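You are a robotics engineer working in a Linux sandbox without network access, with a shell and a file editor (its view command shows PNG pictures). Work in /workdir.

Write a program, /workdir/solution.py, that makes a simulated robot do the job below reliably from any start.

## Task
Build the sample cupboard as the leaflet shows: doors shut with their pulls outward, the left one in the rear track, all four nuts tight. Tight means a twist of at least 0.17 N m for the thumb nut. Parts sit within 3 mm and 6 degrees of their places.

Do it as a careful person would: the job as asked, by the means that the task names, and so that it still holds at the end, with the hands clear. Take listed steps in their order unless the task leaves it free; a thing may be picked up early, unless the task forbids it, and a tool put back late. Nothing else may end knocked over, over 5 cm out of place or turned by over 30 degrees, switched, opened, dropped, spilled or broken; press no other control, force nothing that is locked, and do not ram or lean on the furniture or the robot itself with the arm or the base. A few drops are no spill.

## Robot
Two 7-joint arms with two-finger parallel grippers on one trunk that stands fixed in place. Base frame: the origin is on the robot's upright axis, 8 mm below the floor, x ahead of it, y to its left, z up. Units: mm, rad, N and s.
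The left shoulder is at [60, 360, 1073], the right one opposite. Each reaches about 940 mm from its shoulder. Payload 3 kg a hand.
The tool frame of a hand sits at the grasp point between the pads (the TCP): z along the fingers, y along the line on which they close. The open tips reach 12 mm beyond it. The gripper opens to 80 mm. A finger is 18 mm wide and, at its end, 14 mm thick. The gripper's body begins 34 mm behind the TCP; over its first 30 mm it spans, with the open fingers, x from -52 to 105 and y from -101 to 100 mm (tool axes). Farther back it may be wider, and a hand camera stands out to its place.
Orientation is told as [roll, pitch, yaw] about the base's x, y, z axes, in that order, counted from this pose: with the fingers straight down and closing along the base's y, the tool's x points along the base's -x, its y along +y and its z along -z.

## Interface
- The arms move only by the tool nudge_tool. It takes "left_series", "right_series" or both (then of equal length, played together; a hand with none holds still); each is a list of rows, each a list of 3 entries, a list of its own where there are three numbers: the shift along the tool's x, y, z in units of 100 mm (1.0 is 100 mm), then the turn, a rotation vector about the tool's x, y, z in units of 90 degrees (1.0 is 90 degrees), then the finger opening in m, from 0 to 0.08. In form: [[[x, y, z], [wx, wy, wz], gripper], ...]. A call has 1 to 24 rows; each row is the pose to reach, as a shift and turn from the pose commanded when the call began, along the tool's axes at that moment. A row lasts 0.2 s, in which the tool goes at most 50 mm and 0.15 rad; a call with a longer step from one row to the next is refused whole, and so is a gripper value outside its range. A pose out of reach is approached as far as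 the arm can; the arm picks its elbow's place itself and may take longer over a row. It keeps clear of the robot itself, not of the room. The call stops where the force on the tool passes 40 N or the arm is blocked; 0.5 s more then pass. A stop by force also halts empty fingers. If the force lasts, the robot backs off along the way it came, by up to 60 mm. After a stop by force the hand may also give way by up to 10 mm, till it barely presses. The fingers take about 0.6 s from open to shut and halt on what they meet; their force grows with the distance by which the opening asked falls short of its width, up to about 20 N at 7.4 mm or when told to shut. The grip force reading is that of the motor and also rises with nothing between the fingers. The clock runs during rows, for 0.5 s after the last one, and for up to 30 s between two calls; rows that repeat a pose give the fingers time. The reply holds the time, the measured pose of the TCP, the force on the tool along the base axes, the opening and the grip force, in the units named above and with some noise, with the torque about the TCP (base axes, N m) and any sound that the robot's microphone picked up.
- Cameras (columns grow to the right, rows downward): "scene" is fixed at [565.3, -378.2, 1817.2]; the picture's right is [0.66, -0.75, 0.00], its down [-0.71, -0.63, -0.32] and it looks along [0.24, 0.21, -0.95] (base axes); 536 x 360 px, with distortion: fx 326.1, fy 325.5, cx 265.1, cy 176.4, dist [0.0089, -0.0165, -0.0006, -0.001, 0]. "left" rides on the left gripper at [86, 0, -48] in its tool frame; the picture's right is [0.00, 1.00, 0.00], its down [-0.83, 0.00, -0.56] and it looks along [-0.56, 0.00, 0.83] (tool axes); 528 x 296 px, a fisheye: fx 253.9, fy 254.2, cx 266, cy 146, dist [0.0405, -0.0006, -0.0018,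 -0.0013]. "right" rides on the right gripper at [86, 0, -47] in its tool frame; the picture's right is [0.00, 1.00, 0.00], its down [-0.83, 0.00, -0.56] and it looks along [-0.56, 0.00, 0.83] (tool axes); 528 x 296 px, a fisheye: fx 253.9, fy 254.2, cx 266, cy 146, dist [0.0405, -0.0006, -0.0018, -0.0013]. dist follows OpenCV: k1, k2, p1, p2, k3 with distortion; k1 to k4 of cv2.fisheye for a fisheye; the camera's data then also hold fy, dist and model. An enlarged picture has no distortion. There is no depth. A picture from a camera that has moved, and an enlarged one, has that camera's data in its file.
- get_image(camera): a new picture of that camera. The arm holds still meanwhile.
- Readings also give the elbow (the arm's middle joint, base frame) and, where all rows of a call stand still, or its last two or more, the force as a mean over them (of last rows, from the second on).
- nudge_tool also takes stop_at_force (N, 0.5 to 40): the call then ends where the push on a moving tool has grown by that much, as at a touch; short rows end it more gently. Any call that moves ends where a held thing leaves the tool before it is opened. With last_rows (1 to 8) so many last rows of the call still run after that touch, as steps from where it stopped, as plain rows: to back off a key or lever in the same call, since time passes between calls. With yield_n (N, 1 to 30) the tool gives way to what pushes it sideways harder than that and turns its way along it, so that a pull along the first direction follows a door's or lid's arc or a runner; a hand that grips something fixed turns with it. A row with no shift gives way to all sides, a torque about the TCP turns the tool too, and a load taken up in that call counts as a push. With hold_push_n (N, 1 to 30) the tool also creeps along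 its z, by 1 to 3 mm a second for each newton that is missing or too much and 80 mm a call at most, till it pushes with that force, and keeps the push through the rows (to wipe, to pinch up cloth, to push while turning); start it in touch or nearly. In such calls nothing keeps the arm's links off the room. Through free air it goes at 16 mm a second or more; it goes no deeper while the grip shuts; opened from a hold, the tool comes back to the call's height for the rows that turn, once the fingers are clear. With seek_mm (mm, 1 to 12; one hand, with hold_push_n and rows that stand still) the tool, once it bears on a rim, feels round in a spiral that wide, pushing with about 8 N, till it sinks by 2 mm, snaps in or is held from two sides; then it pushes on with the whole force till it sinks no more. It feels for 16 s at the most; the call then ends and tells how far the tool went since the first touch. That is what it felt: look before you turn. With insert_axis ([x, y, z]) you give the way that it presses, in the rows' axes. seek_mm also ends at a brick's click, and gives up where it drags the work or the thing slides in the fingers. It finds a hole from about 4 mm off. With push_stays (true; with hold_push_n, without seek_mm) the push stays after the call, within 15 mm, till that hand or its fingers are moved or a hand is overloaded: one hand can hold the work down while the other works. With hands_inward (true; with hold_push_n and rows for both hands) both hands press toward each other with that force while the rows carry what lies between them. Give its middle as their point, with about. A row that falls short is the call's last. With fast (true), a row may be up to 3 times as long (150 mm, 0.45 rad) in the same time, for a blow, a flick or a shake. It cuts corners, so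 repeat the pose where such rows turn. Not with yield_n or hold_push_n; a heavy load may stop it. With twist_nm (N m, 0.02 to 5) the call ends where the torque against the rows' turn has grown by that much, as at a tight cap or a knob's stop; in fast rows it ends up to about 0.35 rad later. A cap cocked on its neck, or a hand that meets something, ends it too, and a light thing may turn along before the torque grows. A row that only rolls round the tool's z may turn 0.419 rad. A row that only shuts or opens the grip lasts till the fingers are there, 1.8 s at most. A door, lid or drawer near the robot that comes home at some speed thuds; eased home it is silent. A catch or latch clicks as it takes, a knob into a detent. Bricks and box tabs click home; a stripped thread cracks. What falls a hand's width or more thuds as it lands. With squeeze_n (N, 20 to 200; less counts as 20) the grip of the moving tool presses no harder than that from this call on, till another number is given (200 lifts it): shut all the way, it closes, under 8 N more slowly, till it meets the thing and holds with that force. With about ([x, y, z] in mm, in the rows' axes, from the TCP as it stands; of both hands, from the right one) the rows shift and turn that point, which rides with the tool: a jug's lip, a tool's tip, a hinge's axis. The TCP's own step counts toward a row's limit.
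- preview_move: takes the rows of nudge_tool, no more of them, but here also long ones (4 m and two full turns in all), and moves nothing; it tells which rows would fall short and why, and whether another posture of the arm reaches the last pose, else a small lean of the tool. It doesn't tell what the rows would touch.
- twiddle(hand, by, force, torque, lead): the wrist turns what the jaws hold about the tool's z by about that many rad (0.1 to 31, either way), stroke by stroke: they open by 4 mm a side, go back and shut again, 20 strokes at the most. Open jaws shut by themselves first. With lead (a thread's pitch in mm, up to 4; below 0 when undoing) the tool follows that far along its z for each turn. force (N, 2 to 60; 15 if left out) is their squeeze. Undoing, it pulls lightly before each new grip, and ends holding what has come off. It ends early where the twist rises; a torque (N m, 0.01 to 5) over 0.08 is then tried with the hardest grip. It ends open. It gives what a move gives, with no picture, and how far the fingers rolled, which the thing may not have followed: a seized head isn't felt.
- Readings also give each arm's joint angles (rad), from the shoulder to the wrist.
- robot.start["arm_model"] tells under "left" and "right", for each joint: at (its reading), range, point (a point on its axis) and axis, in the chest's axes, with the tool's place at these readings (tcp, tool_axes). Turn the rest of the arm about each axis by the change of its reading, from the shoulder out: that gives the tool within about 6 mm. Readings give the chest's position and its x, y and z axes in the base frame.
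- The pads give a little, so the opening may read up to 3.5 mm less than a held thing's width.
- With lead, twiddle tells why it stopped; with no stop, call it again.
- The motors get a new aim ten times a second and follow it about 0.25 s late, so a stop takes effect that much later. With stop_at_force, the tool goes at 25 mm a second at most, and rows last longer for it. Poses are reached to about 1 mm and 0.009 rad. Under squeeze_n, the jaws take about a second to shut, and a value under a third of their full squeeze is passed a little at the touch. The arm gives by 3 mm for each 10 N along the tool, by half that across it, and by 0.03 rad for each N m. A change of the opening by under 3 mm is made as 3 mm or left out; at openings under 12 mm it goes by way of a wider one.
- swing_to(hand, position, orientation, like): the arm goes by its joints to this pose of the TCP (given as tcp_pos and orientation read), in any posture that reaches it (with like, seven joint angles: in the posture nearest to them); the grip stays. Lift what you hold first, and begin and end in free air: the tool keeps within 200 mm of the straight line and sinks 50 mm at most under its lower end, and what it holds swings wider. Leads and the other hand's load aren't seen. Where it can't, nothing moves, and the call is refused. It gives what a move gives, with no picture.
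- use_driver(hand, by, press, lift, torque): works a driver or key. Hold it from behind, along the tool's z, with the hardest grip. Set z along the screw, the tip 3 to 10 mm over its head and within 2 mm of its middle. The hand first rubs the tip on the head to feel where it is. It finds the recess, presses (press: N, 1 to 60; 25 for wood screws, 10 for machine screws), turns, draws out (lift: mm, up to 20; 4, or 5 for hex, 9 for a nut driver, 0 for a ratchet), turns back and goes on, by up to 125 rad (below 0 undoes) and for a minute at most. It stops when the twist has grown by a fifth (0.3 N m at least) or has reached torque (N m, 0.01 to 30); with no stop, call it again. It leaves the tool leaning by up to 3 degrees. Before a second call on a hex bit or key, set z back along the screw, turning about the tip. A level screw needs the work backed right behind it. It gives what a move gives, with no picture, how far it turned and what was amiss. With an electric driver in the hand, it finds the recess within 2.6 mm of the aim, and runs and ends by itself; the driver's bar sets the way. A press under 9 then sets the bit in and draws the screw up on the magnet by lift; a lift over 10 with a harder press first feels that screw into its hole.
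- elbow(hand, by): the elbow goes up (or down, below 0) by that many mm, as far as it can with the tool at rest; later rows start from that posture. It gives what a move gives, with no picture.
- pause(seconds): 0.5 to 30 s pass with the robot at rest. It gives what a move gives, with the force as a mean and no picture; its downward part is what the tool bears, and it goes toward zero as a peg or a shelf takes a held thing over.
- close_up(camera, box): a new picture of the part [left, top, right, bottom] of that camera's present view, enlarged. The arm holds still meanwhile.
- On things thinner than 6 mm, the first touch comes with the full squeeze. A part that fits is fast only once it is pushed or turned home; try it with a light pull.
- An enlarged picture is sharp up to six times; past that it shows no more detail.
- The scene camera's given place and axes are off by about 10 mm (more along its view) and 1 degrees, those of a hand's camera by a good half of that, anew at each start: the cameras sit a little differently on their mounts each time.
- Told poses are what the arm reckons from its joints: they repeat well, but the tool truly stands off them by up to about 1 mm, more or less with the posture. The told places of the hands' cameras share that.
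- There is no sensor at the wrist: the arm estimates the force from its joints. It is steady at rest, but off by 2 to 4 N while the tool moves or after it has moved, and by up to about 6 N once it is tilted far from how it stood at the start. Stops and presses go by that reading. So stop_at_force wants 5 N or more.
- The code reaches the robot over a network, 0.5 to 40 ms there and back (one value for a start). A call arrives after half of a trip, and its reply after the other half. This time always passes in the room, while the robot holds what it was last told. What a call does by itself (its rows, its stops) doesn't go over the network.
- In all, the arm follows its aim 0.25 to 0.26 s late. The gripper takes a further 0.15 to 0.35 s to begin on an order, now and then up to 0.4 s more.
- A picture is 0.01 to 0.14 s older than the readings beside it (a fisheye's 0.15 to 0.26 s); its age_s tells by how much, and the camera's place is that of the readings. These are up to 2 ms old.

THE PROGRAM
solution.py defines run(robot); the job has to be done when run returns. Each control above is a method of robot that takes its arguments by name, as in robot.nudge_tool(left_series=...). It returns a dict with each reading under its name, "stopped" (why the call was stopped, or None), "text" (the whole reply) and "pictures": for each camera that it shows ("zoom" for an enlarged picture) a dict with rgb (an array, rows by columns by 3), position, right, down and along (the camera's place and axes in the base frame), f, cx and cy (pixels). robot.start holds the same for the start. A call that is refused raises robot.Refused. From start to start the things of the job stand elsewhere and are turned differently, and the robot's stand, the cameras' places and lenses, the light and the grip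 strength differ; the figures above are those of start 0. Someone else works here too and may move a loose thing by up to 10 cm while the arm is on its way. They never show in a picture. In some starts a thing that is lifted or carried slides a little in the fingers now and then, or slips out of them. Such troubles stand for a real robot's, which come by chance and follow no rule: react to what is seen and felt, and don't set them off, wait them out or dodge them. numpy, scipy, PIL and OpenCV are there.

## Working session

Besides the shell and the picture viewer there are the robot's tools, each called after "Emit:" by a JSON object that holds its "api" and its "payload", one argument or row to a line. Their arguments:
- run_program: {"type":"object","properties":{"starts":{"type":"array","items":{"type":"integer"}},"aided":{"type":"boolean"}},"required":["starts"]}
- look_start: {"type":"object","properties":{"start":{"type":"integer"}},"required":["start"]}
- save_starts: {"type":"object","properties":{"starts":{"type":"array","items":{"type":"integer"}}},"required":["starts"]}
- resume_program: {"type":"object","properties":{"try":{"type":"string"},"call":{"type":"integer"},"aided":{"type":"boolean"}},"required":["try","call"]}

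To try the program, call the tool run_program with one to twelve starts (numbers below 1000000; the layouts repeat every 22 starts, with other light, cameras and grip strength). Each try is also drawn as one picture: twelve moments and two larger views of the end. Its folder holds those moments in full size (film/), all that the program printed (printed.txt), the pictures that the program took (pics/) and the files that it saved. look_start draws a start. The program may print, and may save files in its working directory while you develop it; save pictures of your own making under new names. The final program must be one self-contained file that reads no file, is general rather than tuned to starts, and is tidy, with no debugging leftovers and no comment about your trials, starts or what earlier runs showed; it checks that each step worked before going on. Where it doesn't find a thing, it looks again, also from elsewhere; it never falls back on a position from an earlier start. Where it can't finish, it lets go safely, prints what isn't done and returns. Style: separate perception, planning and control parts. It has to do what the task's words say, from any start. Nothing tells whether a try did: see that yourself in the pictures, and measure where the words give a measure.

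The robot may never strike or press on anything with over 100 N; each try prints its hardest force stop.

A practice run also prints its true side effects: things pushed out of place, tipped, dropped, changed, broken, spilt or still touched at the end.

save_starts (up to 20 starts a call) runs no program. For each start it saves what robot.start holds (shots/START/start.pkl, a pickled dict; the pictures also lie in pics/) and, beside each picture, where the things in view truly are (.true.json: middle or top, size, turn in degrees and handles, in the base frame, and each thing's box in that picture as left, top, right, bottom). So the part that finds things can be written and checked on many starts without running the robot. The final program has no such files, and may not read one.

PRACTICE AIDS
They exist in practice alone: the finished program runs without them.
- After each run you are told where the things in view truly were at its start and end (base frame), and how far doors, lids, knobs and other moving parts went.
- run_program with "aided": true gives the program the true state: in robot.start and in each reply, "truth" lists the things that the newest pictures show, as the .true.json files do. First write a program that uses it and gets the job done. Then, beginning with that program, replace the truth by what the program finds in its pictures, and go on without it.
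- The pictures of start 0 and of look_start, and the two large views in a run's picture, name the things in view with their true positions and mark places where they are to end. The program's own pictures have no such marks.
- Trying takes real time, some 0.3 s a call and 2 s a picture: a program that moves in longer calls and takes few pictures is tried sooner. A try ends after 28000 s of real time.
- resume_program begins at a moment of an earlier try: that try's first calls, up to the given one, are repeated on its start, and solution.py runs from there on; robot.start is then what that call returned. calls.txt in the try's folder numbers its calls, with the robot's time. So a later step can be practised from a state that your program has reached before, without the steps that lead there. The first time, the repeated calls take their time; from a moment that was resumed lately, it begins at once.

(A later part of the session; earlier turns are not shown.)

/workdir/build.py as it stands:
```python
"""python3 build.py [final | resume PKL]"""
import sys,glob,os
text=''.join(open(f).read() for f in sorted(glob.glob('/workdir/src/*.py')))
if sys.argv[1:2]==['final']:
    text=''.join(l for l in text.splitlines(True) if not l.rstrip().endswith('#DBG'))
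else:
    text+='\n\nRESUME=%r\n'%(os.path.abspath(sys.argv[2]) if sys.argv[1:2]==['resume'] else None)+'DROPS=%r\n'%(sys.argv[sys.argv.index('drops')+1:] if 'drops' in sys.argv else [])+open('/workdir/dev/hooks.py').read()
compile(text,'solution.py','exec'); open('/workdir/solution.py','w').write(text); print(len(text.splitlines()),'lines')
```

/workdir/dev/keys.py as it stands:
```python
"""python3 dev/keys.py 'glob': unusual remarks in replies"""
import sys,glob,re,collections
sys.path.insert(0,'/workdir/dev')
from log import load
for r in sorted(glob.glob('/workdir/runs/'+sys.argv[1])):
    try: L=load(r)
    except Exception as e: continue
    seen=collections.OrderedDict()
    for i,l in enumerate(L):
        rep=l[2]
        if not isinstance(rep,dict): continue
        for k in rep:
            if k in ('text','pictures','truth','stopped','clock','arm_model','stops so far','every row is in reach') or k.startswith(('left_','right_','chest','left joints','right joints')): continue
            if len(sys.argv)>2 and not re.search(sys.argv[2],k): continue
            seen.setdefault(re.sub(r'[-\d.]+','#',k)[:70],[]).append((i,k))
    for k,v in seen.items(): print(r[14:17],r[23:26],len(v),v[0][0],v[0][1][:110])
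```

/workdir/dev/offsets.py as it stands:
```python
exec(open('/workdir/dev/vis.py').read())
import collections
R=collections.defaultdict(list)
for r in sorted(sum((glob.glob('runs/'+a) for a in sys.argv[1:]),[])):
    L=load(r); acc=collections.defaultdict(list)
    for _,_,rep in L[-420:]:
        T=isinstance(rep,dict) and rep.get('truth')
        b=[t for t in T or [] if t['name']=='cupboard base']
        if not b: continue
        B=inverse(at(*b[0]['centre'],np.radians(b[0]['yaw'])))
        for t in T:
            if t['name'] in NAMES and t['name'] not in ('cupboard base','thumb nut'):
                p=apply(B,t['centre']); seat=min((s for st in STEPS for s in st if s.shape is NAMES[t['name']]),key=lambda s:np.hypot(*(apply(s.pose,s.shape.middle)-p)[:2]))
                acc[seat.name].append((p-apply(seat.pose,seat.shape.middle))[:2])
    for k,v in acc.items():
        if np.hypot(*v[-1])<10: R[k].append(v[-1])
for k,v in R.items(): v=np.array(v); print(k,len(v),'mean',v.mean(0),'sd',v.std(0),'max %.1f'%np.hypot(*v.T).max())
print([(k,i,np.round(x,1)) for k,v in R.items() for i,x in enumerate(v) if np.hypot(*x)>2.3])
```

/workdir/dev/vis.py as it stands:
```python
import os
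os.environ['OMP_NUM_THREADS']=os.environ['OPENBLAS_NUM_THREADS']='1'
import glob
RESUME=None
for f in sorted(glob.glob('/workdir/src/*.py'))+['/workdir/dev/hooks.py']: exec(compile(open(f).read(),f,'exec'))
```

```bash
cd /workdir && ls && wc -l src/* && python3 build.py && ps aux --sort=-%cpu | head -5
```

```text
__pycache__
build.py
dev
mont.py
pics
runs
shots
solution.py
src
start0
   126 src/00_head.py
   252 src/10_shapes.py
    81 src/12_robot.py
    41 src/14_solids.py
   177 src/16_cupboard.py
   334 src/20_vision.py
   275 src/30_search.py
   214 src/32_fallen.py
   680 src/40_plan.py
   232 src/50_control.py
    52 src/52_mover.py
   221 src/54_survey.py
   235 src/56_fitter.py
   187 src/60_job.py
  3107 total
3226 lines
USER       PID %CPU %MEM    VSZ   RSS TTY      STAT START   TIME COMMAND
root         1  0.5  0.3  67328 15188 ?        S<Ll Jan04   8:46 /process_api --firecracker-init --addr 0.0.0.0:2024 --max-ws-buffer-size 32768 --block-local-connections --log-vsock-port 5002 --control-vsock-port 5001 --listen-vsock-port 2024 --tcp-readiness-only --auth-required
root     17899  0.2  0.0      0     0 ?        I    08:27   0:20 [kdamond.0]
```

```bash
cd /workdir && cat src/60_job.py
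```

```text
# ======================================================================
# The job
# ======================================================================

ATTEMPTS = 8
DOOR_PRESSES = (0.0, 0.0, 0.0, 0.8, 0.8, -0.6, -0.6, 0.0)       # how much deeper than usual, wipe by wipe


class Job:
    """Builds the cupboard in the leaflet's order."""

    def __init__(self, link, scene):
        self.scene, self.arms = scene, link.arms
        self.mover = Mover(link, scene)
        self.scout = Scout(self.mover)
        self.fitter = Fitter(self.scout)
        self.workplace = None   # where the base stood when room was made round it
        self.cramped = False    # whether a nut was shut in then
        self.worker = None      # the arm that has fitted the last part
        self.entered = []       # the seats in which a part has been seen
        self.done = []          # the seats that are filled and checked

    def put_aside(self, part, seats, workplace):
        """Stands a part where it is out of the way and can be taken in its turn; tells whether that could be done."""
        for _ in range(4):
            transfer = plan_parking(self.arms, part, seats, workplace, self.scene)
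            if not transfer:
                break
            dbg("aside", ps(part.pose), ps(transfer.goal))  #DBG
            self.fitter.shift(transfer)
            if not is_fallen(part):
                return True
        return False

    def make_room(self):
        """Draws the base to where both arms reach it, and moves the parts that it would shut in."""
        scene, movable, cramped = self.scene, self.scene.spare(NUT), False
        workplace = plan_workplace(self.arms, scene, movable)
        while nut := next((nut for nut in movable if is_in_the_way(nut, scene.base, workplace)
                           or not can_wait(self.arms, nut, NUT_SEATS, workplace, scene)), None):
            movable.remove(nut)
            if not self.put_aside(nut, NUT_SEATS, workplace):
                workplace, cramped = plan_workplace(self.arms, scene, movable), not scene.fitted
        dbg("workplace", ps(scene.base.pose), ps(workplace))  #DBG
        transfer = plan_dragging(self.arms, scene, workplace)
        if transfer and distance(scene.base.pose, workplace)[0] > 10:
            self.scout.check_places(transfer.arm, scene.spare(NUT))
            self.fitter.draw_base(transfer)
        for seats in ([SHELF_SEAT], NUT_SEATS):
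            for part in scene.spare(seats[0].shape):
                if not can_wait(self.arms, part, seats, scene.base.pose, scene):
                    self.put_aside(part, seats, scene.base.pose)
        self.workplace, self.cramped = scene.base.pose, cramped

    def lacks_room(self):
        """Room is made before the first post goes in and, if a nut was shut in, again once their stand is empty."""
        if self.scene.fitted:
            return self.cramped and len(self.scene.fitted) == len(self.done) == len(POST_SEATS)
        return self.workplace is None or distance(self.workplace, self.scene.base.pose)[0] > 20

    def fetch(self, part, seats):
        """Puts a part aside that can't go to a seat from where it is; the cupboard may make way for its last nut."""
        scene = self.scene
        while not self.put_aside(part, seats, scene.base.pose):
            transfer = scene.loose == [part] and plan_retreat(self.arms, scene, part, seats[0])
            if not transfer:
                return False
            self.fitter.draw_base(transfer)
        return True

    def plan(self, seats, parts):
        """The seat that is hardest to fill, and the transfer to it; if need be, a part is set nearer first."""
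        scene = self.scene
        for part in [None, *parts]:
            if part is None or self.fetch(part, seats):
                plans = plan_fittings(self.arms, seats, parts, scene.base.pose, scene.obstacles)
                if any(plans.values()):
                    return max((plan for plan in plans.items() if plan[1]), key=lambda plan: plan[1].cost)
        raise Trouble(f"no arm can bring the {seats[0].name} to its place")

    def fill(self, seats):
        """Puts a part into one of the seats; one that is astray goes first."""
        parts = self.scene.spare(seats[0].shape)
        single = [part for part in parts if len(self.scene.group_of(part)) == 1]
        seat, transfer = self.plan(seats, list(filter(self.scene.is_over_base, parts)) or single or parts)
        dbg("==", seat.name)  #DBG
        if seat.shape is TOP and not self.scene.is_over_base(transfer.part):
            self.scout.check_facing(transfer.arm, transfer.part)
            seat, transfer = self.plan(seats, parts)
        self.worker = transfer.arm
        self.fitter.insert(transfer, seat)

    def check(self, seat):
        """Looks whether the part that was put into a seat sits right; if not, it counts as loose again."""
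        part = self.scene.fitted[seat]
        play = THREAD + 1 if part.shape is NUT else 0.0
        found = self.scout.inspect(self.worker, part, play)
        if found is None:
            self.scene.unfit(seat, part.pose)
            raise Missing(part, "isn't in the cupboard")
        if not is_in_place(part, found, play):
            self.scene.unfit(seat, found)
            raise Trouble(f"the {seat.name} doesn't sit right")
        self.entered.append(seat)

    def finish(self, seat):
        """Checks the part that was put into a seat, and tightens it if it is a nut."""
        arm, part = self.worker, self.scene.fitted[seat]
        if seat not in self.entered:
            self.check(seat)
        if part.shape is NUT:
            self.fitter.tighten(arm, part)
            if not is_in_place(part, self.scout.inspect(arm, part)):
                raise Trouble(f"the {seat.name} isn't down on the top")
        self.done.append(seat)

    def advance(self, seats):
        """Gets one more of a step's seats done, going on from where an earlier attempt ended."""
        if self.lacks_room():
            self.make_room()
        if len(self.scene.fitted) == len(self.done):
            self.fill(seats)
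        self.finish(*without(self.scene.fitted, *self.done))

    def shut(self, seat, press):
        """Wipes a door shut; if no hand can get at it, the cupboard is drawn nearer instead."""
        scene = self.scene
        if wiping := plan_wiping(self.arms, scene, seat, scene.base.pose, press):
            self.fitter.wipe(*wiping)
        elif transfer := plan_door_access(self.arms, scene, seat):
            self.fitter.draw_base(transfer)
        else:
            raise Trouble(f"no hand can get at the {seat.name}")

    def persist(self, action, *arguments):
        """Does something; after trouble it gets the hands clear, looks for what is missing and tries again."""
        trouble = None
        for arm in self.arms:
            arm.awkward.clear()
        for _ in range(ATTEMPTS):
            try:
                for arm in self.arms if trouble else ():
                    self.fitter.free(arm)
                if isinstance(trouble, Missing):
                    self.scout.search(trouble.part)
                return action(*arguments)
            except Trouble as latest:
                dbg("TROUBLE", latest, where(latest))  #DBG
                trouble = latest
            for arm in self.arms:
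                arm.awkward += [] if isinstance(trouble, Missing) else arm.errand
                arm.errand = []
        raise trouble

    def build(self):
        """Goes through the steps. The work on the nuts may shake a door open; the front one is shut again first."""
        for step in STEPS:
            while seats := without(step, *self.done):
                keep("job", job=self)  #DBG
                self.persist(self.advance, seats)
        presses = list(DOOR_PRESSES)
        keep("job", job=self)  #DBG
        while ajar := self.persist(self.scout.doors_ajar, self.worker):
            if not presses:
                raise Trouble(f"the {ajar[-1].name} doesn't shut")
            self.persist(self.shut, ajar[-1], presses.pop(0))

    def withdraw(self):
        """Puts back what is held and takes the arms away."""
        for action, arm in itertools.product((self.fitter.free, self.mover.park), self.arms):
            with suppress(Trouble):
                action(arm)


def run(robot):
    link, job = Link(robot), None
    try:
        scene, looks = first_look(link)
        job = Job(link, scene)
        job.scout.survey(looks)
        job.build()
        print("The cupboard is built.")
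    except Trouble as trouble:
        left = [seat.name for step in STEPS for seat in step if not job or seat not in job.done]
        print(f"Stopped, as {trouble}. Not done: {', '.join(left) or 'shutting the doors'}.")
    if job:
        job.withdraw()
```

Emit:
{"api": "run_program", "payload": {
  "starts": [245,264],
  "aided": true
}}

```text
start 245: the program ran to its end; ended at 2125 s after 1335 calls; force stops 0; side effects: none; picture: runs/052_start245/film.png
truly, at the start (base frame, mm): cupboard base middle [697.0, 224.0, 815.0], turned -74.0 degrees; corner post middle [659.0, 13.0, 808.0], turned -76.0 degrees; corner post middle [717.0, 28.0, 808.0], turned -76.0 degrees; corner post middle [775.0, 42.0, 808.0], turned -76.0 degrees; corner post middle [834.0, 56.0, 808.0], turned -76.0 degrees; back panel middle [705.0, 606.0, 805.0], turned -82.0 degrees; side panel middle [586.0, 509.0, 805.0], turned -82.0 degrees; sliding door middle [574.0, 651.0, 803.0], turned -82.0 degrees; side panel middle [648.0, 517.0, 805.0], turned -82.0 degrees; sliding door middle [635.0, 659.0, 803.0], turned -82.0 degrees; divider panel middle [524.0, 551.0, 774.0], turned -82.0 degrees; lipped shelf middle [844.0, 310.0, 743.0], turned -73.0 degrees; cupboard top middle [811.0, -122.0, 764.0], turned 176.0 degrees; thumb nut middle [524.0, 369.0, 739.0], turned 6.0 degrees; thumb nut middle [594.0, 408.0, 739.0], turned -50.0 degrees; thumb nut middle [558.0, 255.0, 739.0], turned 66.0 degrees
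truly, at the end (base frame, mm): cupboard base middle [590.0, 198.0, 815.0], turned -79.0 degrees; corner post middle [671.0, 76.0, 812.0], turned -77.0 degrees; corner post middle [618.0, 340.0, 812.0], turned -168.0 degrees; corner post middle [510.0, 319.0, 812.0], turned 101.0 degrees; corner post middle [562.0, 54.0, 812.0], turned 10.0 degrees; back panel middle [645.0, 208.0, 812.0], turned -79.0 degrees; side panel middle [616.0, 71.0, 812.0], turned -169.0 degrees; sliding door middle [542.0, 129.0, 812.0], turned 101.0 degrees; side panel middle [566.0, 323.0, 812.0], turned 11.0 degrees; sliding door middle [531.0, 243.0, 812.0], turned -79.0 degrees; divider panel middle [591.0, 197.0, 781.0], turned -169.0 degrees; lipped shelf middle [592.0, 198.0, 828.0], turned -79.0 degrees; cupboard top middle [590.0, 197.0, 896.0], turned -79.0 degrees; thumb nut middle [563.0, 54.0, 895.0], turned -154.0 degrees; thumb nut middle [618.0, 341.0, 895.0], turned -100.0 degrees; thumb nut middle [510.0, 319.0, 895.0], turned 101.0 degrees
The cupboard is built.

start 264: the program ran to its end; ended at 1903 s after 1294 calls; force stops 0; side effects: none; picture: runs/052_start264/film.png
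truly, at the start (base frame, mm): cupboard base middle [741.0, -80.0, 832.0], turned 90.0 degrees; corner post middle [648.0, -310.0, 825.0], turned -84.0 degrees; corner post middle [708.0, -303.0, 825.0], turned -84.0 degrees; corner post middle [767.0, -297.0, 825.0], turned -84.0 degrees; corner post middle [827.0, -290.0, 825.0], turned -84.0 degrees; back panel middle [886.0, 240.0, 821.0], turned -94.0 degrees; side panel middle [751.0, 169.0, 821.0], turned -94.0 degrees; sliding door middle [766.0, 310.0, 820.0], turned -94.0 degrees; side panel middle [813.0, 165.0, 821.0], turned -94.0 degrees; sliding door middle [828.0, 306.0, 820.0], turned -94.0 degrees; divider panel middle [698.0, 223.0, 791.0], turned -94.0 degrees; lipped shelf middle [905.0, -84.0, 760.0], turned -96.0 degrees; cupboard top middle [792.0, -472.0, 781.0], turned 179.0 degrees; thumb nut middle [612.0, 65.0, 756.0], turned 121.0 degrees; thumb nut middle [632.0, -10.0, 756.0], turned -81.0 degrees; thumb nut middle [606.0, -98.0, 756.0], turned -122.0 degrees
truly, at the end (base frame, mm): cupboard base middle [629.0, -57.0, 832.0], turned 86.0 degrees; corner post middle [583.0, 82.0, 829.0], turned -4.0 degrees; corner post middle [675.0, -196.0, 829.0], turned -94.0 degrees; corner post middle [693.0, 74.0, 829.0], turned 86.0 degrees; corner post middle [564.0, -188.0, 829.0], turned -5.0 degrees; back panel middle [574.0, -53.0, 828.0], turned -94.0 degrees; side panel middle [637.0, 71.0, 828.0], turned -4.0 degrees; sliding door middle [693.0, -5.0, 829.0], turned -94.0 degrees; side panel middle [620.0, -186.0, 828.0], turned 176.0 degrees; sliding door middle [674.0, -118.0, 829.0], turned 86.0 degrees; divider panel middle [630.0, -58.0, 798.0], turned -4.0 degrees; lipped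 shelf middle [629.0, -57.0, 844.0], turned 86.0 degrees; cupboard top middle [629.0, -56.0, 913.0], turned 86.0 degrees; thumb nut middle [693.0, 74.0, 912.0], turned 65.0 degrees; thumb nut middle [583.0, 81.0, 912.0], turned 155.0 degrees; thumb nut middle [675.0, -195.0, 912.0], turned -140.0 degrees
The cupboard is built.
```

```bash
cd /workdir; W=150 dev/d 052_start245 "TROUBLE|SLIP|SHORT|found|gaps|twist|tight" | head -40; W=150 dev/d 052_start264 "TROUBLE|SLIP|SHORT|found|gaps|twist|tight" | head -40; python3 dev/keys.py '052*' 'lean|ram|touch|struck|heard' | head -30; python3 dev/offsets.py '052*'; cat dev/elbow.py | head -40
```

```text
813 twist 0.3 1.18 [(898.0, 40.0)]
815 twist 0.3 2.18 [(897.0, -16.0)]
817 twist 0.3 3.1 [(897.0, -69.0)]
843 twist 0.3 2.63 [(895.0, -135.0)]
845 twist 0.3 4.0 [(895.0, 147.0)]
854 twist 0.3 0.12 [(895.0, 102.0)]
855 twist 0.3 0.13 [(895.0, 101.0)]
856 twist 0.3 0.15 [(895.0, 101.0)]
922 twist 0.3 3.46 []
939 twist 0.3 2.77 []
942 twist 0.3 4.47 []
950 twist 0.3 0.52 []
972 twist 0.3 0.3 []
975 twist 0.3 2.24 []
994 twist 0.3 0.12 []
995 twist 0.3 0.55 []
996 twist 0.3 0.56 []
997 twist 0.3 0.57 []
1006 TROUBLE the thumb nut isn't where it was advance>fill>insert>take>grasp>measure
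1025 found thumb nut (796.7 570.8 733.1|0.000 -0.000 y-123.24) (841.5 622.8 733.5|-0.000 -0.000 y0.00)
1099 twist 0.3 4.04 [(899.0, 132.0)]
1116 twist 0.3 0.95 [(898.0, 120.0)]
1121 twist 0.3 4.31 [(898.0, -76.0)]
1130 twist 0.3 3.12 [(897.0, 74.0)]
1148 twist 0.3 0.77 [(896.0, 26.0)]
1150 twist 0.3 1.8 [(896.0, -32.0)]
1163 twist 0.3 4.55 [(895.0, -99.0)]
1164 twist 0.3 4.56 [(895.0, -99.0)]
1165 twist 0.3 4.58 [(895.0, -100.0)]
1278 twist 0.3 0.87 [(897.0, -99.0)]
1281 twist 0.3 2.45 [(897.0, 171.0)]
1292 twist 0.3 2.09 [(896.0, -84.0)]
1304 twist 0.3 4.29 [(895.0, -115.0)]
1312 twist 0.3 0.23 [(895.0, -151.0)]
1313 twist 0.3 0.26 [(895.0, -153.0)]
1314 twist 0.3 0.28 [(895.0, -154.0)]
1327 gaps [np.float64(0.9), np.float64(0.3)]
275 TROUBLE lower
910 twist 0.3 4.55 [(912.0, -133.0)]
911 twist 0.3 4.68 [(912.0, -139.0)]
912 twist 0.3 4.7 [(912.0, -140.0)]
913 twist 0.3 4.71 [(912.0, -141.0)]
1024 twist 0.3 4.56 []
1025 twist 0.3 4.59 []
1026 twist 0.3 4.6 []
1100 twist 0.3 0.73 [(916.0, -148.0)]
1101 twist 0.3 0.84 [(916.0, -155.0)]
1106 twist 0.3 3.75 [(916.0, 38.0)]
1148 twist 0.3 4.44 [(912.0, 69.0)]
1149 twist 0.3 4.49 [(912.0, 65.0)]
1150 twist 0.3 4.51 [(912.0, 65.0)]
1265 twist 0.3 0.17 [(912.0, 166.0)]
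1266 twist 0.3 0.19 [(912.0, 165.0)]
1267 twist 0.3 0.32 [(912.0, 158.0)]
1268 twist 0.3 0.39 [(912.0, 155.0)]
1269 twist 0.3 0.4 [(912.0, 155.0)]
1286 gaps [np.float64(-0.2), np.float64(2.5)]
rear right post 2 mean [0.03 0.61] sd [0.12 0.32] max 0.9
rear left post 2 mean [ 0.67 -0.16] sd [0.58 0.56] max 1.4
front left post 2 mean [ 0.55 -0.21] sd [0.71 0.07] max 1.3
front right post 2 mean [0.28 0.47] sd [0.43 0.13] max 0.8
back panel 2 mean [0.42 0.52] sd [0.26 0.38] max 1.1
right side panel 2 mean [-0.06  1.12] sd [0.69 0.17] max 1.4
right door 2 mean [-0.34  0.55] sd [1.12 0.03] max 1.6
left side panel 2 mean [0.7  0.14] sd [1.02 0.16] max 1.7
left door 2 mean [ 1.23 -0.04] sd [1.14 0.09] max 2.4
divider 2 mean [0.12 0.66] sd [1.05 0.93] max 2.0
shelf 2 mean [0.19 0.98] sd [0.19 0.98] max 2.0
top 2 mean [ 0.99 -0.06] sd [0.01 0.13] max 1.0
[('left door', 0, array([ 2.4, -0.1]))]
import sys; A=sys.argv[1:]
exec(open('/workdir/dev/vis.py').read())
for r in sorted(glob.glob('/workdir/runs/'+A[0])):
    fs=sorted(glob.glob(r+'/job_*.pkl'))
    if not fs: continue
    a=restore(fs[0])['job'].arms[0]; L=load(r); g=[]; miss=[]; n=0
    for i,l in enumerate(L):
        rep=l[2]
        if isinstance(rep,dict) and 'left_elbow' in rep:
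            g.append((int(a.wall_gap(np.array(rep['left_elbow']))),i))
            if l[0]=='swing_to':
                n+=1; e=np.abs(np.array(rep[l[1]['hand']+'_joint angles'])-l[1]['like']).max()
                if e>0.1: miss.append('%d:%.2f(q2 %.2f)'%(i,e,l[1]['like'][1]))
    print(r[14:17],r[23:26],'gap',min(g),'swings',n,'missed',len(miss),miss[:4])
```

```bash
cd /workdir && cat src/56_fitter.py src/50_control.py
```

```text
# ======================================================================
# Handling the parts
# ======================================================================

TOUCH = 6.0             # the push that counts as a touch
DRAG = 12.0             # the push that a part may need to slide
SEARCH_RADII = (0.8, 1.4, 2.0)      # how far round its aim a part feels for its seat, attempt by attempt
TWISTS = (0.3, 0.3, 0.21)           # asked of a nut for each THREAD of turning; the last is for fingers that slip on it
PITCH = 1.0
NUT_GRIP = 16.0         # the TCP's height over the top at which the pads hold a nut all the way down
STROKE = 1.5 * np.pi    # how far the hand turns at a time; the next grip, being crosswise, centres the nut


class Fitter:
    """Takes parts up, sets them down and puts them into their seats."""

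    def __init__(self, scout):
        self.scout, self.mover, self.link, self.scene = scout, scout.mover, scout.link, scout.scene

    def grasp(self, transfer):
        arm, part, handling = transfer.arm, transfer.part, HANDLING[transfer.part.shape]
        dbg("take", part.shape.name, arm.side, round(transfer.cost, 2), ps(transfer.pick @ FINGERS_DOWN), round((transfer.grasp @ at(z=PAD_MIDDLE))[2, 3] - handling.levels[0]))  #DBG
        arm.opening = handling.opening
        arm.errand = pick, put = [transfer.approach(0), transfer.goal @ transfer.grasp]
        self.mover.go_over(arm, transfer.approach(LOOKOUT), 0, [pick, raised(put, 150)])
        self.scout.measure(part, arm.look(part.corners))
        if not (arm.move(transfer.approach(45), 15) and arm.move(transfer.approach(0), 5, stop_at_force=DRAG)):
            raise Trouble(f"the fingers met something over the {part.shape.name}")
        arm.set_fingers(0)
        dbg("  gripped", arm.gap, arm.force)  #DBG
        if not (NUT.height if is_fallen(part) else handling.thickness) - 4 < arm.gap < handling.thickness + 5:
            raise Missing(part, "isn't between the fingers")
        arm.part, arm.hold = part, inverse(transfer.grasp)
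        arm.origin = min((part.pose @ flip for flip in flips_of(part.shape)),
                         key=lambda frame: distance(frame, arm.aim @ arm.hold)[1])

    def straighten(self, arm, lean):
        """Takes the lean out of a hand that holds a far panel, which draws the rack a little nearer."""
        angle = -np.clip(lean, *span(2 * RACK_PLAY / WRIST_TO_TCP))
        if abs(angle) > 0.01:
            goal = arm.aim @ at(z=-WRIST_TO_TCP) @ pose(turn=(angle, 0, 0)) @ at(z=WRIST_TO_TCP)
            goal = raised(goal, (arm.aim - goal)[2, 3])
            self.scene.note(arm.part, placed(arm.part.pose, (goal @ arm.hold)[:3, 3]))
            arm.origin = arm.part.pose
            arm.move(goal, 4, stop_at_force=2 * DRAG)

    def take(self, transfer):
        arm, lift = transfer.arm, HANDLING[transfer.part.shape].lift
        self.grasp(transfer)
        if self.scene.group_of(transfer.part)[0].shape is RACK:
            self.straighten(arm, transfer.lean)
        if not arm.move(raised(arm.aim, lift), 5, stop_at_force=2 * DRAG):
            raise Trouble(f"the {arm.part.shape.name} doesn't come free")
        dbg("  lifted", arm.gap, arm.force)  #DBG
        self.mover.rise(arm)

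    def let_go(self, arm, part, place):
        """Leaves the part at that pose."""
        arm.errand, arm.part, part.pose = [], None, place
        arm.set_fingers(HANDLING[part.shape].thickness + 14)
        self.mover.rise(arm, 30)

    def set_down(self, arm, place):
        """Sets the held part on the table, or back into its slot or on its peg."""
        socket = HANDLING[arm.part.shape].socket
        self.mover.go_over(arm, place @ inverse(arm.hold), socket + SAG)
        if socket:
            self.enter(arm, place, socket, SEARCH_RADII[1])
        self.sink(arm, place, pushes=[DRAG])
        arm.move(placed(arm.aim, arm.tool[:3, 3] + UP))
        self.let_go(arm, arm.part, place)

    def shift(self, transfer):
        """Takes a part to another spot, where it settles."""
        self.take(transfer)
        self.set_down(transfer.arm, transfer.goal)
        transfer.part.pose = transfer.outcome.pose

    def free(self, arm):
        """Gets a hand empty and clear of all things, from wherever it is."""
        if not arm.part:
            arm.set_fingers(arm.opening or min(WIDE_OPEN, arm.gap + 14))
        self.mover.rise(arm)
        if arm.part:
            self.set_down(arm, arm.origin)

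    def draw_base(self, transfer):
        """Slides the base over the table with whatever stands on it; by the top, it is lifted so as not to tip."""
        arm, part, base = transfer.arm, transfer.part, self.scene.base
        self.grasp(transfer)
        arm.part, goal = None, transfer.goal @ transfer.grasp
        stops = [arm.aim, raised(goal, 1)] if part is base else [arm.aim, raised(arm.aim, 5), raised(goal, 5), goal]
        way = [frame for leg in zip(stops, stops[1:]) for frame in between(*leg, 5, 0.02)]
        arrived = arm.follow(way, stop_at_force=2 * DRAG)
        there = arm.tool @ arm.hold @ inverse(part.pose) @ base.pose
        self.scene.note(base, at(*there[:2, 3], self.scene.table, yaw_of(there)))
        self.let_go(arm, part, part.pose)
        if not arrived:
            raise Trouble("the base was held up on its way")

    def present(self, transfer, seat):
        """Brings the held part over its seat and measures it there; gives the pose in which it goes down."""
        def nearest():
            place = self.scene.place_of(seat) @ at(seat.slide)
            if not seat.shape.symmetry:
                return place @ at(yaw=yaw_of(inverse(place) @ arm.part.pose))
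            return min((place @ at(yaw=yaw) for yaw in even_turns(seat.shape.symmetry)),
                       key=lambda turned: distance(turned, arm.part.pose)[1])

        arm = transfer.arm
        self.mover.go(arm, *[raised(transfer.goal, seat.hover + extra) @ inverse(arm.hold) for extra in (4, 16)])
        self.scout.sight(arm, seat, [raised(nearest(), height) @ inverse(arm.hold) for height in (0, seat.hover / 2)])
        return nearest()

    def align(self, arm, goal):
        """Brings the held part's foot to a pose, as near as the arm's steps allow; tells whether the way was free."""
        if not arm.move(goal @ inverse(arm.hold), 5, stop_at_force=DRAG):
            return False
        for _ in range(3):
            lag = (arm.exact_tool() - arm.aim)[:2, 3]
            miss = (goal - arm.part.pose)[:2, 3]
            dbg("  align", miss, lag)  #DBG
            if np.linalg.norm(miss) < 0.55:
                break
            arm.move(at(*(miss + lag.clip(-0.2, 0.2))) @ arm.aim)
        return True

    def enter(self, arm, place, mouth, radius):
        """Feels the part's foot into a close fit that begins mouth mm over its place; tells whether it went in."""
        angles = np.pi / 4 * np.array([0, 4, 2, 6, 1, 5, 3, 7])
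        for shift in [(0, 0), *radius * np.c_[np.sin(angles), np.cos(angles)]]:
            if not self.align(arm, raised(place @ at(*shift), mouth + 3)):
                return False
            start = arm.aim
            arm.move(raised(start, -9), 1.0, stop_at_force=TOUCH)
            dbg("  enter", np.round(shift, 1), round((arm.part.pose - place)[2, 3] - mouth, 1), arm.force)  #DBG
            if (arm.part.pose - place)[2, 3] < mouth - 2.5:
                return True
            arm.move(start, 3)
        return False

    def sink(self, arm, place, drop=0.0, pushes=(DRAG, 2 * DRAG)):
        """Lowers the part till it stands, or is drop mm over its place; tells whether it got there."""
        def height():
            return (arm.part.pose - place)[2, 3] - drop

        for push in pushes:
            arm.move(raised(arm.aim, (0 if drop else 2.5) - height()), 4, stop_at_force=push)
            if not drop:
                arm.move(raised(arm.aim, -4.5), 1.0, stop_at_force=push / 2)
            dbg("  sunk", round(height(), 1), arm.force, arm.moment)  #DBG
            if height() < 2:
                return True
        return False

    def lower(self, arm, seat, place, radius):
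        """Takes the held part down into its seat; tells whether it got there."""
        part = arm.part
        if part.shape is POST and not self.enter(arm, place, ROD_TIP - FLOOR, 2 * radius):
            return False
        arm.move(placed(place, np.r_[place[:2, 3], part.pose[2, 3]]) @ inverse(arm.hold), 5)
        if not (self.enter(arm, place, seat.depth, radius) and self.sink(arm, place, seat.drop)):
            return False
        if seat.slide:
            arm.move(raised(arm.aim, 2.5))
            arm.move(at(*(place @ at(-seat.slide) - part.pose)[:2, 3]) @ arm.aim, 1.0, stop_at_force=TOUCH)
        return True

    def insert(self, transfer, seat):
        """Takes a part to its seat. One that slips out over it may well have fallen into place."""
        arm, part, place = transfer.arm, transfer.part, transfer.goal @ at(seat.slide, 0, -seat.drop)
        self.take(transfer)
        try:
            for radius in SEARCH_RADII:
                place = self.present(transfer, seat)
                if self.lower(arm, seat, place, radius):
                    break
                dbg("TROUBLE lower")  #DBG
                self.mover.rise(arm)
            else:
                raise Trouble(f"the {seat.name} doesn't go in")
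        except Slipped:
            if np.linalg.norm((part.pose - place)[:2, 3]) > 15:
                raise
        self.scene.fit(seat, part)
        self.let_go(arm, part, place @ at(-seat.slide))

    def reach_nut(self, arm, nut):
        """Brings the open fingers round a nut on its rod, at the start of a stroke; gives the stroke's poses."""
        arm.opening = HANDLING[NUT].opening
        space = self.mover.space(arm, ())
        grips = [nut.pose @ at(0, 0, NUT_GRIP, yaw) @ FINGERS_DOWN for yaw in even_turns(12)]
        grip = min(grips, key=lambda frame: space.strain(frame, 1.0) + distance(frame, arm.aim)[1])
        stroke = space.stroke(grip, STROKE)
        self.mover.go_over(arm, stroke[0], 30, stroke[::4])
        if not arm.move(stroke[0], 5, stop_at_force=DRAG):
            raise Trouble("the fingers met something over a nut")
        return stroke[:arm.set_elbow(stroke[1:]) + 1]

    def screw(self, arm, start, room, twist):
        """Turns a nut through one stroke, slowly once it resists; tells whether it then withstood the twist twice."""
        arm.set_fingers(0)
        if abs(arm.gap - HANDLING[NUT].thickness) > 4:
            raise Trouble("a nut isn't between the fingers")
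        step, turned, holds = STROKE_STEP, 0.0, 0
        while holds < 2:
            angles = np.arange(turned + step, room, step)
            if arm.follow([start @ at(z=PITCH * angle / (2 * np.pi), yaw=angle) for angle in angles], twist_nm=twist):
                return False
            before, turned = turned, arm.rolled_from(start)
            dbg("  twist", twist, round(turned, 2), nut_truth(arm))  #DBG
            step, holds = STROKE_STEP / 4, holds + 1 if turned - before < 0.08 else 0
        return True

    def tighten(self, arm, nut):
        """Screws a nut down its rod till it is tight."""
        start, *stroke = self.reach_nut(arm, nut)
        room = STROKE_STEP * (len(stroke) + 0.5)
        for twist in np.repeat(TWISTS, round(0.7 * THREAD / PITCH * 2 * np.pi / max(room, 1.0))):
            if self.screw(arm, start, room, float(twist)):
                return self.let_go(arm, nut, nut.pose)
            arm.wind_back(start, HANDLING[NUT].thickness + 10)
        raise Trouble("a nut doesn't get tight")

    def wipe(self, arm, stops):
        """Leads the open hand gently along a door; it backs off from whatever holds it up."""
        arm.opening = WIDE_OPEN
        self.mover.go_over(arm, stops[0], 0, stops)
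        way = [frame for leg in zip(stops, stops[1:]) for frame in between(*leg, 1.5, 0.02)]
        if not (arm.move(stops[0], 10, stop_at_force=DRAG) and arm.follow(way, stop_at_force=2 * DRAG)):
            arm.move(at(*(stops[0] - stops[1])[:3, 3]) @ arm.aim, 3)
        self.mover.rise(arm)
        self.mover.park(arm)


# ======================================================================
# Control
# ======================================================================

ROW_LENGTH, ROW_ANGLE, ROLL_ANGLE, ROWS_A_CALL = 45.0, 0.142, 0.4, 20
SURROUNDINGS = 55.0 * np.vstack([np.eye(3), -np.eye(3)])    # a view shows at least so much round its target


class Camera:
    """A hand's fisheye camera."""

    def __init__(self, picture, tool):
        self.mount = inverse(tool) @ camera_pose(picture)
        self.offset = Offset(np.eye(4))
        self.focal = picture["f"]
        self.centre = np.array([picture["cx"], picture["cy"]])
        self.distortion = np.r_[np.array(picture["dist"])[3::-1], 1.0]
        self.size = np.array(np.shape(picture["rgb"])[1::-1])

    def pose(self, tool):
        return tool @ self.mount @ self.offset.pose

    def pixels(self, tool, points):
        local = apply(inverse(self.pose(tool)), points)
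        angle = np.minimum(1.4, np.arctan2(np.linalg.norm(local[:, :2], axis=1), local[:, 2]))
        radius = self.focal * angle * np.polyval(self.distortion, angle ** 2)
        return self.centre + radius[:, None] * unit(local[:, :2])

    def would_see(self, tool, points, bodies):
        """Which points would be in the picture, with none of the bodies before them."""
        pixels = self.pixels(tool, points)
        seen = ((pixels > 4) & (pixels < self.size - 4)).all(1)
        return unhidden(points, seen, self.pose(tool)[:3, 3], [*hand_bodies(tool, WIDE_OPEN)[:2], *bodies], -0.3)


class Link:
    """The robot's two arms; every reply updates the readings of both."""

    def __init__(self, robot):
        self.robot = robot
        self.arms = [Arm(self, side, robot.start) for side in SIDES]

    def other(self, arm):
        return without(self.arms, arm)[0]

    def call(self, control, **arguments):
        try:
            reply = getattr(self.robot, control)(**arguments)
        except self.robot.Refused as refusal:
            raise Trouble(f"the robot refused {control}: {refusal}") from refusal
        for arm in self.arms:
            arm.read(reply)
        return reply


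class Arm:
    """One arm: its readings, the pose last commanded, its camera and what it holds."""

    def __init__(self, link, side, start):
        self.link, self.side = link, side
        self.sign = 1 if side == "left" else -1
        self.part = self.hold = self.origin = None
        self.read(start)
        self.aim, self.opening = self.tool, min(self.gap, WIDE_OPEN)
        self.at_rest = True
        self.errand = []        # the tool's poses at both ends of the transfer under way
        self.awkward = []       # the same for transfers that didn't work out; plans shun their like
        model = start["arm_model"][side]
        chest = pose(start["chest position"], Rotation.from_matrix(np.transpose(start["chest axes"])).as_rotvec())
        self.chain = Chain(model, chest, self.tool)
        self.shoulder = self.chain.points[0]
        self.wall = at(y=abs(self.shoulder[1]) + ELBOW_SIZE + 20)      # supposed to be close by till it is seen
        sense = np.sign(np.dot(model["axis"][-1], model["tool_axes"][2]))
        self.roll_range = np.sort(sense * self.chain.ranges[-1])
        self.camera = Camera(start["pictures"][side], self.tool)
        self.homes = [self.before_shoulder(250, inward, 110) for inward in (80, -30, -150)]

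    def wall_gap(self, point):
        return (self.wall[:3, 3] - point) @ self.wall[:3, 1]

    def before_shoulder(self, ahead, inward, up):
        """The pose with the fingers down at this offset from the shoulder."""
        return pose(self.shoulder + (ahead, -self.sign * inward, up)) @ FINGERS_DOWN

    def read(self, reply):
        if f"{self.side}_tcp_pos" in reply:
            turn = Rotation.from_euler("xyz", reply[f"{self.side}_orientation"]).as_rotvec()
            self.stands_at(pose(reply[f"{self.side}_tcp_pos"], turn) @ FINGERS_DOWN)
            self.force = np.array(reply[f"{self.side}_contact_force"])  #DBG
            self.moment = np.array(reply[f"{self.side}_moment"])  #DBG
            self.joints = np.array(reply[f"{self.side}_joint angles"])
            self.gap = max(0.0, reply[f"{self.side}_finger_gap"])

    def stands_at(self, tool):
        self.tool = tool
        if self.part:
            self.part.pose = tool @ self.hold

    @property
    def load(self):
        """What the hand holds, in the tool's frame."""
        return Body(self.part.shape, self.hold) if self.part else None

    def bodies(self, tool=None):
        """The arm and its load, as they stand or as they would with the tool elsewhere."""
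        tool = self.tool if tool is None else tool
        return Posture(self, tool).bodies(self.gap) + ([Body(self.part.shape, tool @ self.hold)] if self.part else [])

    def _series(self, frames):
        steps = [step_between(self.aim, frame) for frame in frames]
        rows = [[(step[:3] / 100).tolist(), (step[3:] / (np.pi / 2)).tolist(), self.opening / 1000] for step in steps]
        return {f"{self.side}_series": rows}

    def _drive(self, control, goal, **arguments):
        """Makes a call that moves the tool; tells whether it got to the goal."""
        reply = self.link.call(control, **arguments)
        arrived = not reply["stopped"] and not any("out of reach" in key for key in reply)
        self.aim, self.at_rest = goal if arrived else self.tool, False
        self.check_hold()
        return arrived

    def check_hold(self):
        """Notices a part that has left the fingers; it is supposed back where it came from, or under the hand."""
        if self.part and self.gap < HANDLING[self.part.shape].thickness / 2:
            part, self.part = self.part, None
            dbg("SLIP", ps(part.pose), ps(self.origin))  #DBG
            way = (part.pose - self.origin)[:2, 3]
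            part.pose = at(*way) @ self.origin if np.linalg.norm(way) > 10 else self.origin
            raise Slipped(part, "slipped out of the fingers")

    def follow(self, frames, **limits):
        """Leads the tool through the poses, one a row; tells whether it got to the end."""
        batches = [frames[first:first + ROWS_A_CALL] for first in range(0, len(frames), ROWS_A_CALL)]
        return all(self._drive("nudge_tool", batch[-1], **self._series(batch), **limits) for batch in batches)

    def move(self, goal, row=ROW_LENGTH, **limits):
        return self.follow(between(self.aim, goal, row, ROW_ANGLE), **limits)

    def travel(self, frames):
        """Follows a route of close poses, fast but gently at both ends; tells whether the arm could reach them all."""
        rows = [self.aim]
        for k, (frame, following) in enumerate(zip(frames, frames[1:])):
            length, angle = distance(rows[-1], following)
            if length > ROW_LENGTH or angle > ROW_ANGLE or k in (0, len(frames) - 2):
                rows.append(frame)
        rows = rows[1:] + frames[-1:]
        while rows:
            batch = rows[:self.set_elbow(rows[:ROWS_A_CALL])]
            if not batch or any("fall short" in key for key in self.link.call("preview_move", **self._series(batch))):
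                dbg("SHORT", self.side, len(batch), len(rows))  #DBG
                return False
            way = [self.aim, *batch]
            if not self.follow(batch):
                self.back_off(way)
                raise Trouble(f"the {self.side} arm was stopped on its way")
            rows = rows[len(batch):]
        self.set_elbow([self.aim])
        return True

    def back_off(self, way):
        """Goes back by two poses along a way on which the arm was stopped."""
        reached = np.argmin([np.dot(distance(self.tool, frame), (1, WRIST_TO_TCP)) for frame in way])
        for frame in way[max(0, reached - 2):max(1, reached)][::-1]:
            self.move(frame, 15)

    def set_elbow(self, rows):
        """Swivels the elbow, if that helps it to keep to its plan along the rows; tells how many it can then do."""
        course = ElbowCourse(self, rows)
        for joints in course.best_swivel():
            turn = Rotation.from_matrix((self.aim @ FINGERS_DOWN)[:3, :3]).as_euler("xyz")
            if not self._drive("swing_to", self.aim, hand=self.side, position=self.aim[:3, 3].tolist(),
                               orientation=turn.tolist(), like=joints.tolist()):
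                raise Trouble(f"the {self.side} elbow was stopped")
        course.from_posture(self.joints)[1] < len(rows) and dbg("  swivel", self.side, course.from_posture(self.joints)[1], len(rows))  #DBG
        return course.from_posture(self.joints)[1]

    def rolled_from(self, start):
        """How far the hand has rolled on from the start of a stroke."""
        return (yaw_of(inverse(start) @ self.aim) + ROLL_ANGLE) % (2 * np.pi) - ROLL_ANGLE

    def wind_back(self, start, opening):
        """Opens the fingers and rolls the hand back to the start of a stroke, by under half a turn a call."""
        self.set_fingers(opening)
        angle = self.rolled_from(start)
        rolls = [start @ at(yaw=yaw) for yaw in np.linspace(angle, 0, int(abs(angle) / ROLL_ANGLE) + 2)]
        if not (self.move(rolls[0]) and self.follow(rolls[1:8]) and self.follow(rolls[8:])):
            raise Trouble(f"the {self.side} hand can't turn back")

    def set_fingers(self, opening):
        """Opens or shuts the fingers and waits till they have stopped."""
        self.opening = opening
        self.follow([self.aim] * 3)
        for _ in range(4):
            before = self.gap
            if abs(self.gap - opening) < 3:
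                return
            self.follow([self.aim])
            if abs(self.gap - before) < 0.5:
                return

    def rest(self):
        if not self.at_rest:
            self.link.call("pause", seconds=0.7)
            for arm in self.link.arms:
                arm.at_rest = True

    def _close_up(self, box):
        for arm in self.link.arms:
            arm.rest()
        picture = self.link.call("close_up", camera=self.side, box=np.ravel(box).tolist())["pictures"]["zoom"]
        self.stands_at(camera_pose(picture) @ inverse(self.camera.mount))
        return picture

    def exact_tool(self):
        """The tool's pose as told with a picture, which is steadier than the readings."""
        self._close_up([self.camera.centre - 20, self.camera.centre + 20])
        self.check_hold()
        return self.tool

    def look(self, *targets, offset=None):
        """An enlarged view of each set of points that lies before the camera."""
        views = []
        for points in targets:
            pixels = self.camera.pixels(self.tool, np.vstack([points, np.mean(points, axis=0) + SURROUNDINGS]))
            box = np.clip([pixels.min(0) - 4, pixels.max(0) + 4], 0, self.camera.size)
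            if (box[1] - box[0]).min() >= 8:
                picture = self._close_up(box)
                arms = hand_bodies(self.tool, self.gap)[:2] + self.link.other(self).bodies()[:6]
                views.append(View(picture, offset or self.camera.offset, arms))
        return views
```

```bash
cd /workdir && grep -n "def doors_ajar" -A28 src/54_survey.py; grep -n "AJAR" src/*; tail -12 runs/052_start264/printed.txt; ls -la --time-style=full-iso runs/052_start245 | head -12;  ls -la --time-style=full-iso runs/052_start264 | head -8; for r in 044_start233 044_start234 044_start235 044_start236 052_start245 052_start264; do echo $r $(grep -c twist runs/$r/printed.txt) $(grep -c swing_to runs/$r/calls.txt) $(wc -l < runs/$r/calls.txt); done; python3 dev/elbow.py '052*'
```

```text
207:    def doors_ajar(self, arm):
208-        """The seats of the doors that are seen not to be shut."""
209-        doors, base = [self.scene.fitted[seat] for seat in DOOR_SEATS], self.scene.base
210-        self.mover.park(self.link.other(arm))
211-        visits = self.visit(self.mover.space(arm), [probes_on(door) for door in doors], 2, STANDS[1:])
212-        views = [view for _ in visits for view in arm.look(base.corners)]
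213-        keep("doors", views=views, scene=self.scene)  #DBG
214-        frames = [measure_fitted(self.scene, door, views) for door in doors]
215-        if any(frame is None for frame in frames):
216-            raise Missing(base)
217-        dbg("  gaps", [round(step_between(door.pose, frame)[0], 1) for door, frame in zip(doors, frames)])  #DBG
218-        return [seat for seat, door, frame in zip(DOOR_SEATS, doors, frames)
219-                if apply(inverse(door.pose) @ frame, DOOR.middle)[0] > AJAR]
220-
221-
src/16_cupboard.py:8:AJAR = 1.8              # a door that stands so far open isn't shut
src/54_survey.py:219:                if apply(inverse(door.pose) @ frame, DOOR.middle)[0] > AJAR]
The cupboard is built.
total 8060
drwxr-xr-x   5 agent agent    4096 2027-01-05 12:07:22.842005665 +0000 .
drwxr-xr-x 157 agent agent    4096 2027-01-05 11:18:20.897898140 +0000 ..
-rw-r--r--   1 agent agent   30499 1970-01-01 00:00:00.000000000 +0000 calls.txt
-rw-r--r--   1 agent agent   26094 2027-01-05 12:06:45.862004314 +0000 dbg.txt
-rw-r--r--   1 agent agent    9674 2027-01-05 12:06:38.958913808 +0000 doors_1327.pkl
-rw-r--r--   1 agent agent    9413 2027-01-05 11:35:40.479974712 +0000 facing_0682.pkl
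-rw-r--r--   1 agent agent    9413 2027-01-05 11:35:44.765387006 +0000 facing_0689.pkl
drwxr-xr-x   2 agent agent    4096 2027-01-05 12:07:22.726005661 +0000 film
-rw-r--r--   1 agent agent 1490161 1970-01-01 00:00:00.000000000 +0000 film.png
-rw-r--r--   1 agent agent   10632 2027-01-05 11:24:07.982714618 +0000 inspect_0216.pkl
-rw-r--r--   1 agent agent   10656 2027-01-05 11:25:29.581913808 +0000 inspect_0267.pkl
total 7888
drwxr-xr-x   5 agent agent    4096 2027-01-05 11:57:53.413984853 +0000 .
drwxr-xr-x 157 agent agent    4096 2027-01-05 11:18:20.897898140 +0000 ..
-rw-r--r--   1 agent agent   29458 1970-01-01 00:00:00.000000000 +0000 calls.txt
-rw-r--r--   1 agent agent   25257 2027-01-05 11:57:16.561983506 +0000 dbg.txt
-rw-r--r--   1 agent agent    9674 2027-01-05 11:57:09.526510859 +0000 doors_1286.pkl
-rw-r--r--   1 agent agent    9413 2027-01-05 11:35:42.847077141 +0000 facing_0755.pkl
drwxr-xr-x   2 agent agent    4096 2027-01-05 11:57:53.321984850 +0000 film
044_start233 0 68 1313
044_start234 0 58 1379
044_start235 0 73 1378
044_start236 0 55 1391
052_start245 0 44 1335
052_start264 0 36 1294
052 245 gap (215, 1335) swings 44 missed 6 ['38:0.20(q2 -0.01)', '39:0.40(q2 -0.01)', '40:0.59(q2 -0.01)', '453:0.19(q2 0.75)']
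052 264 gap (158, 620) swings 36 missed 0 []
```

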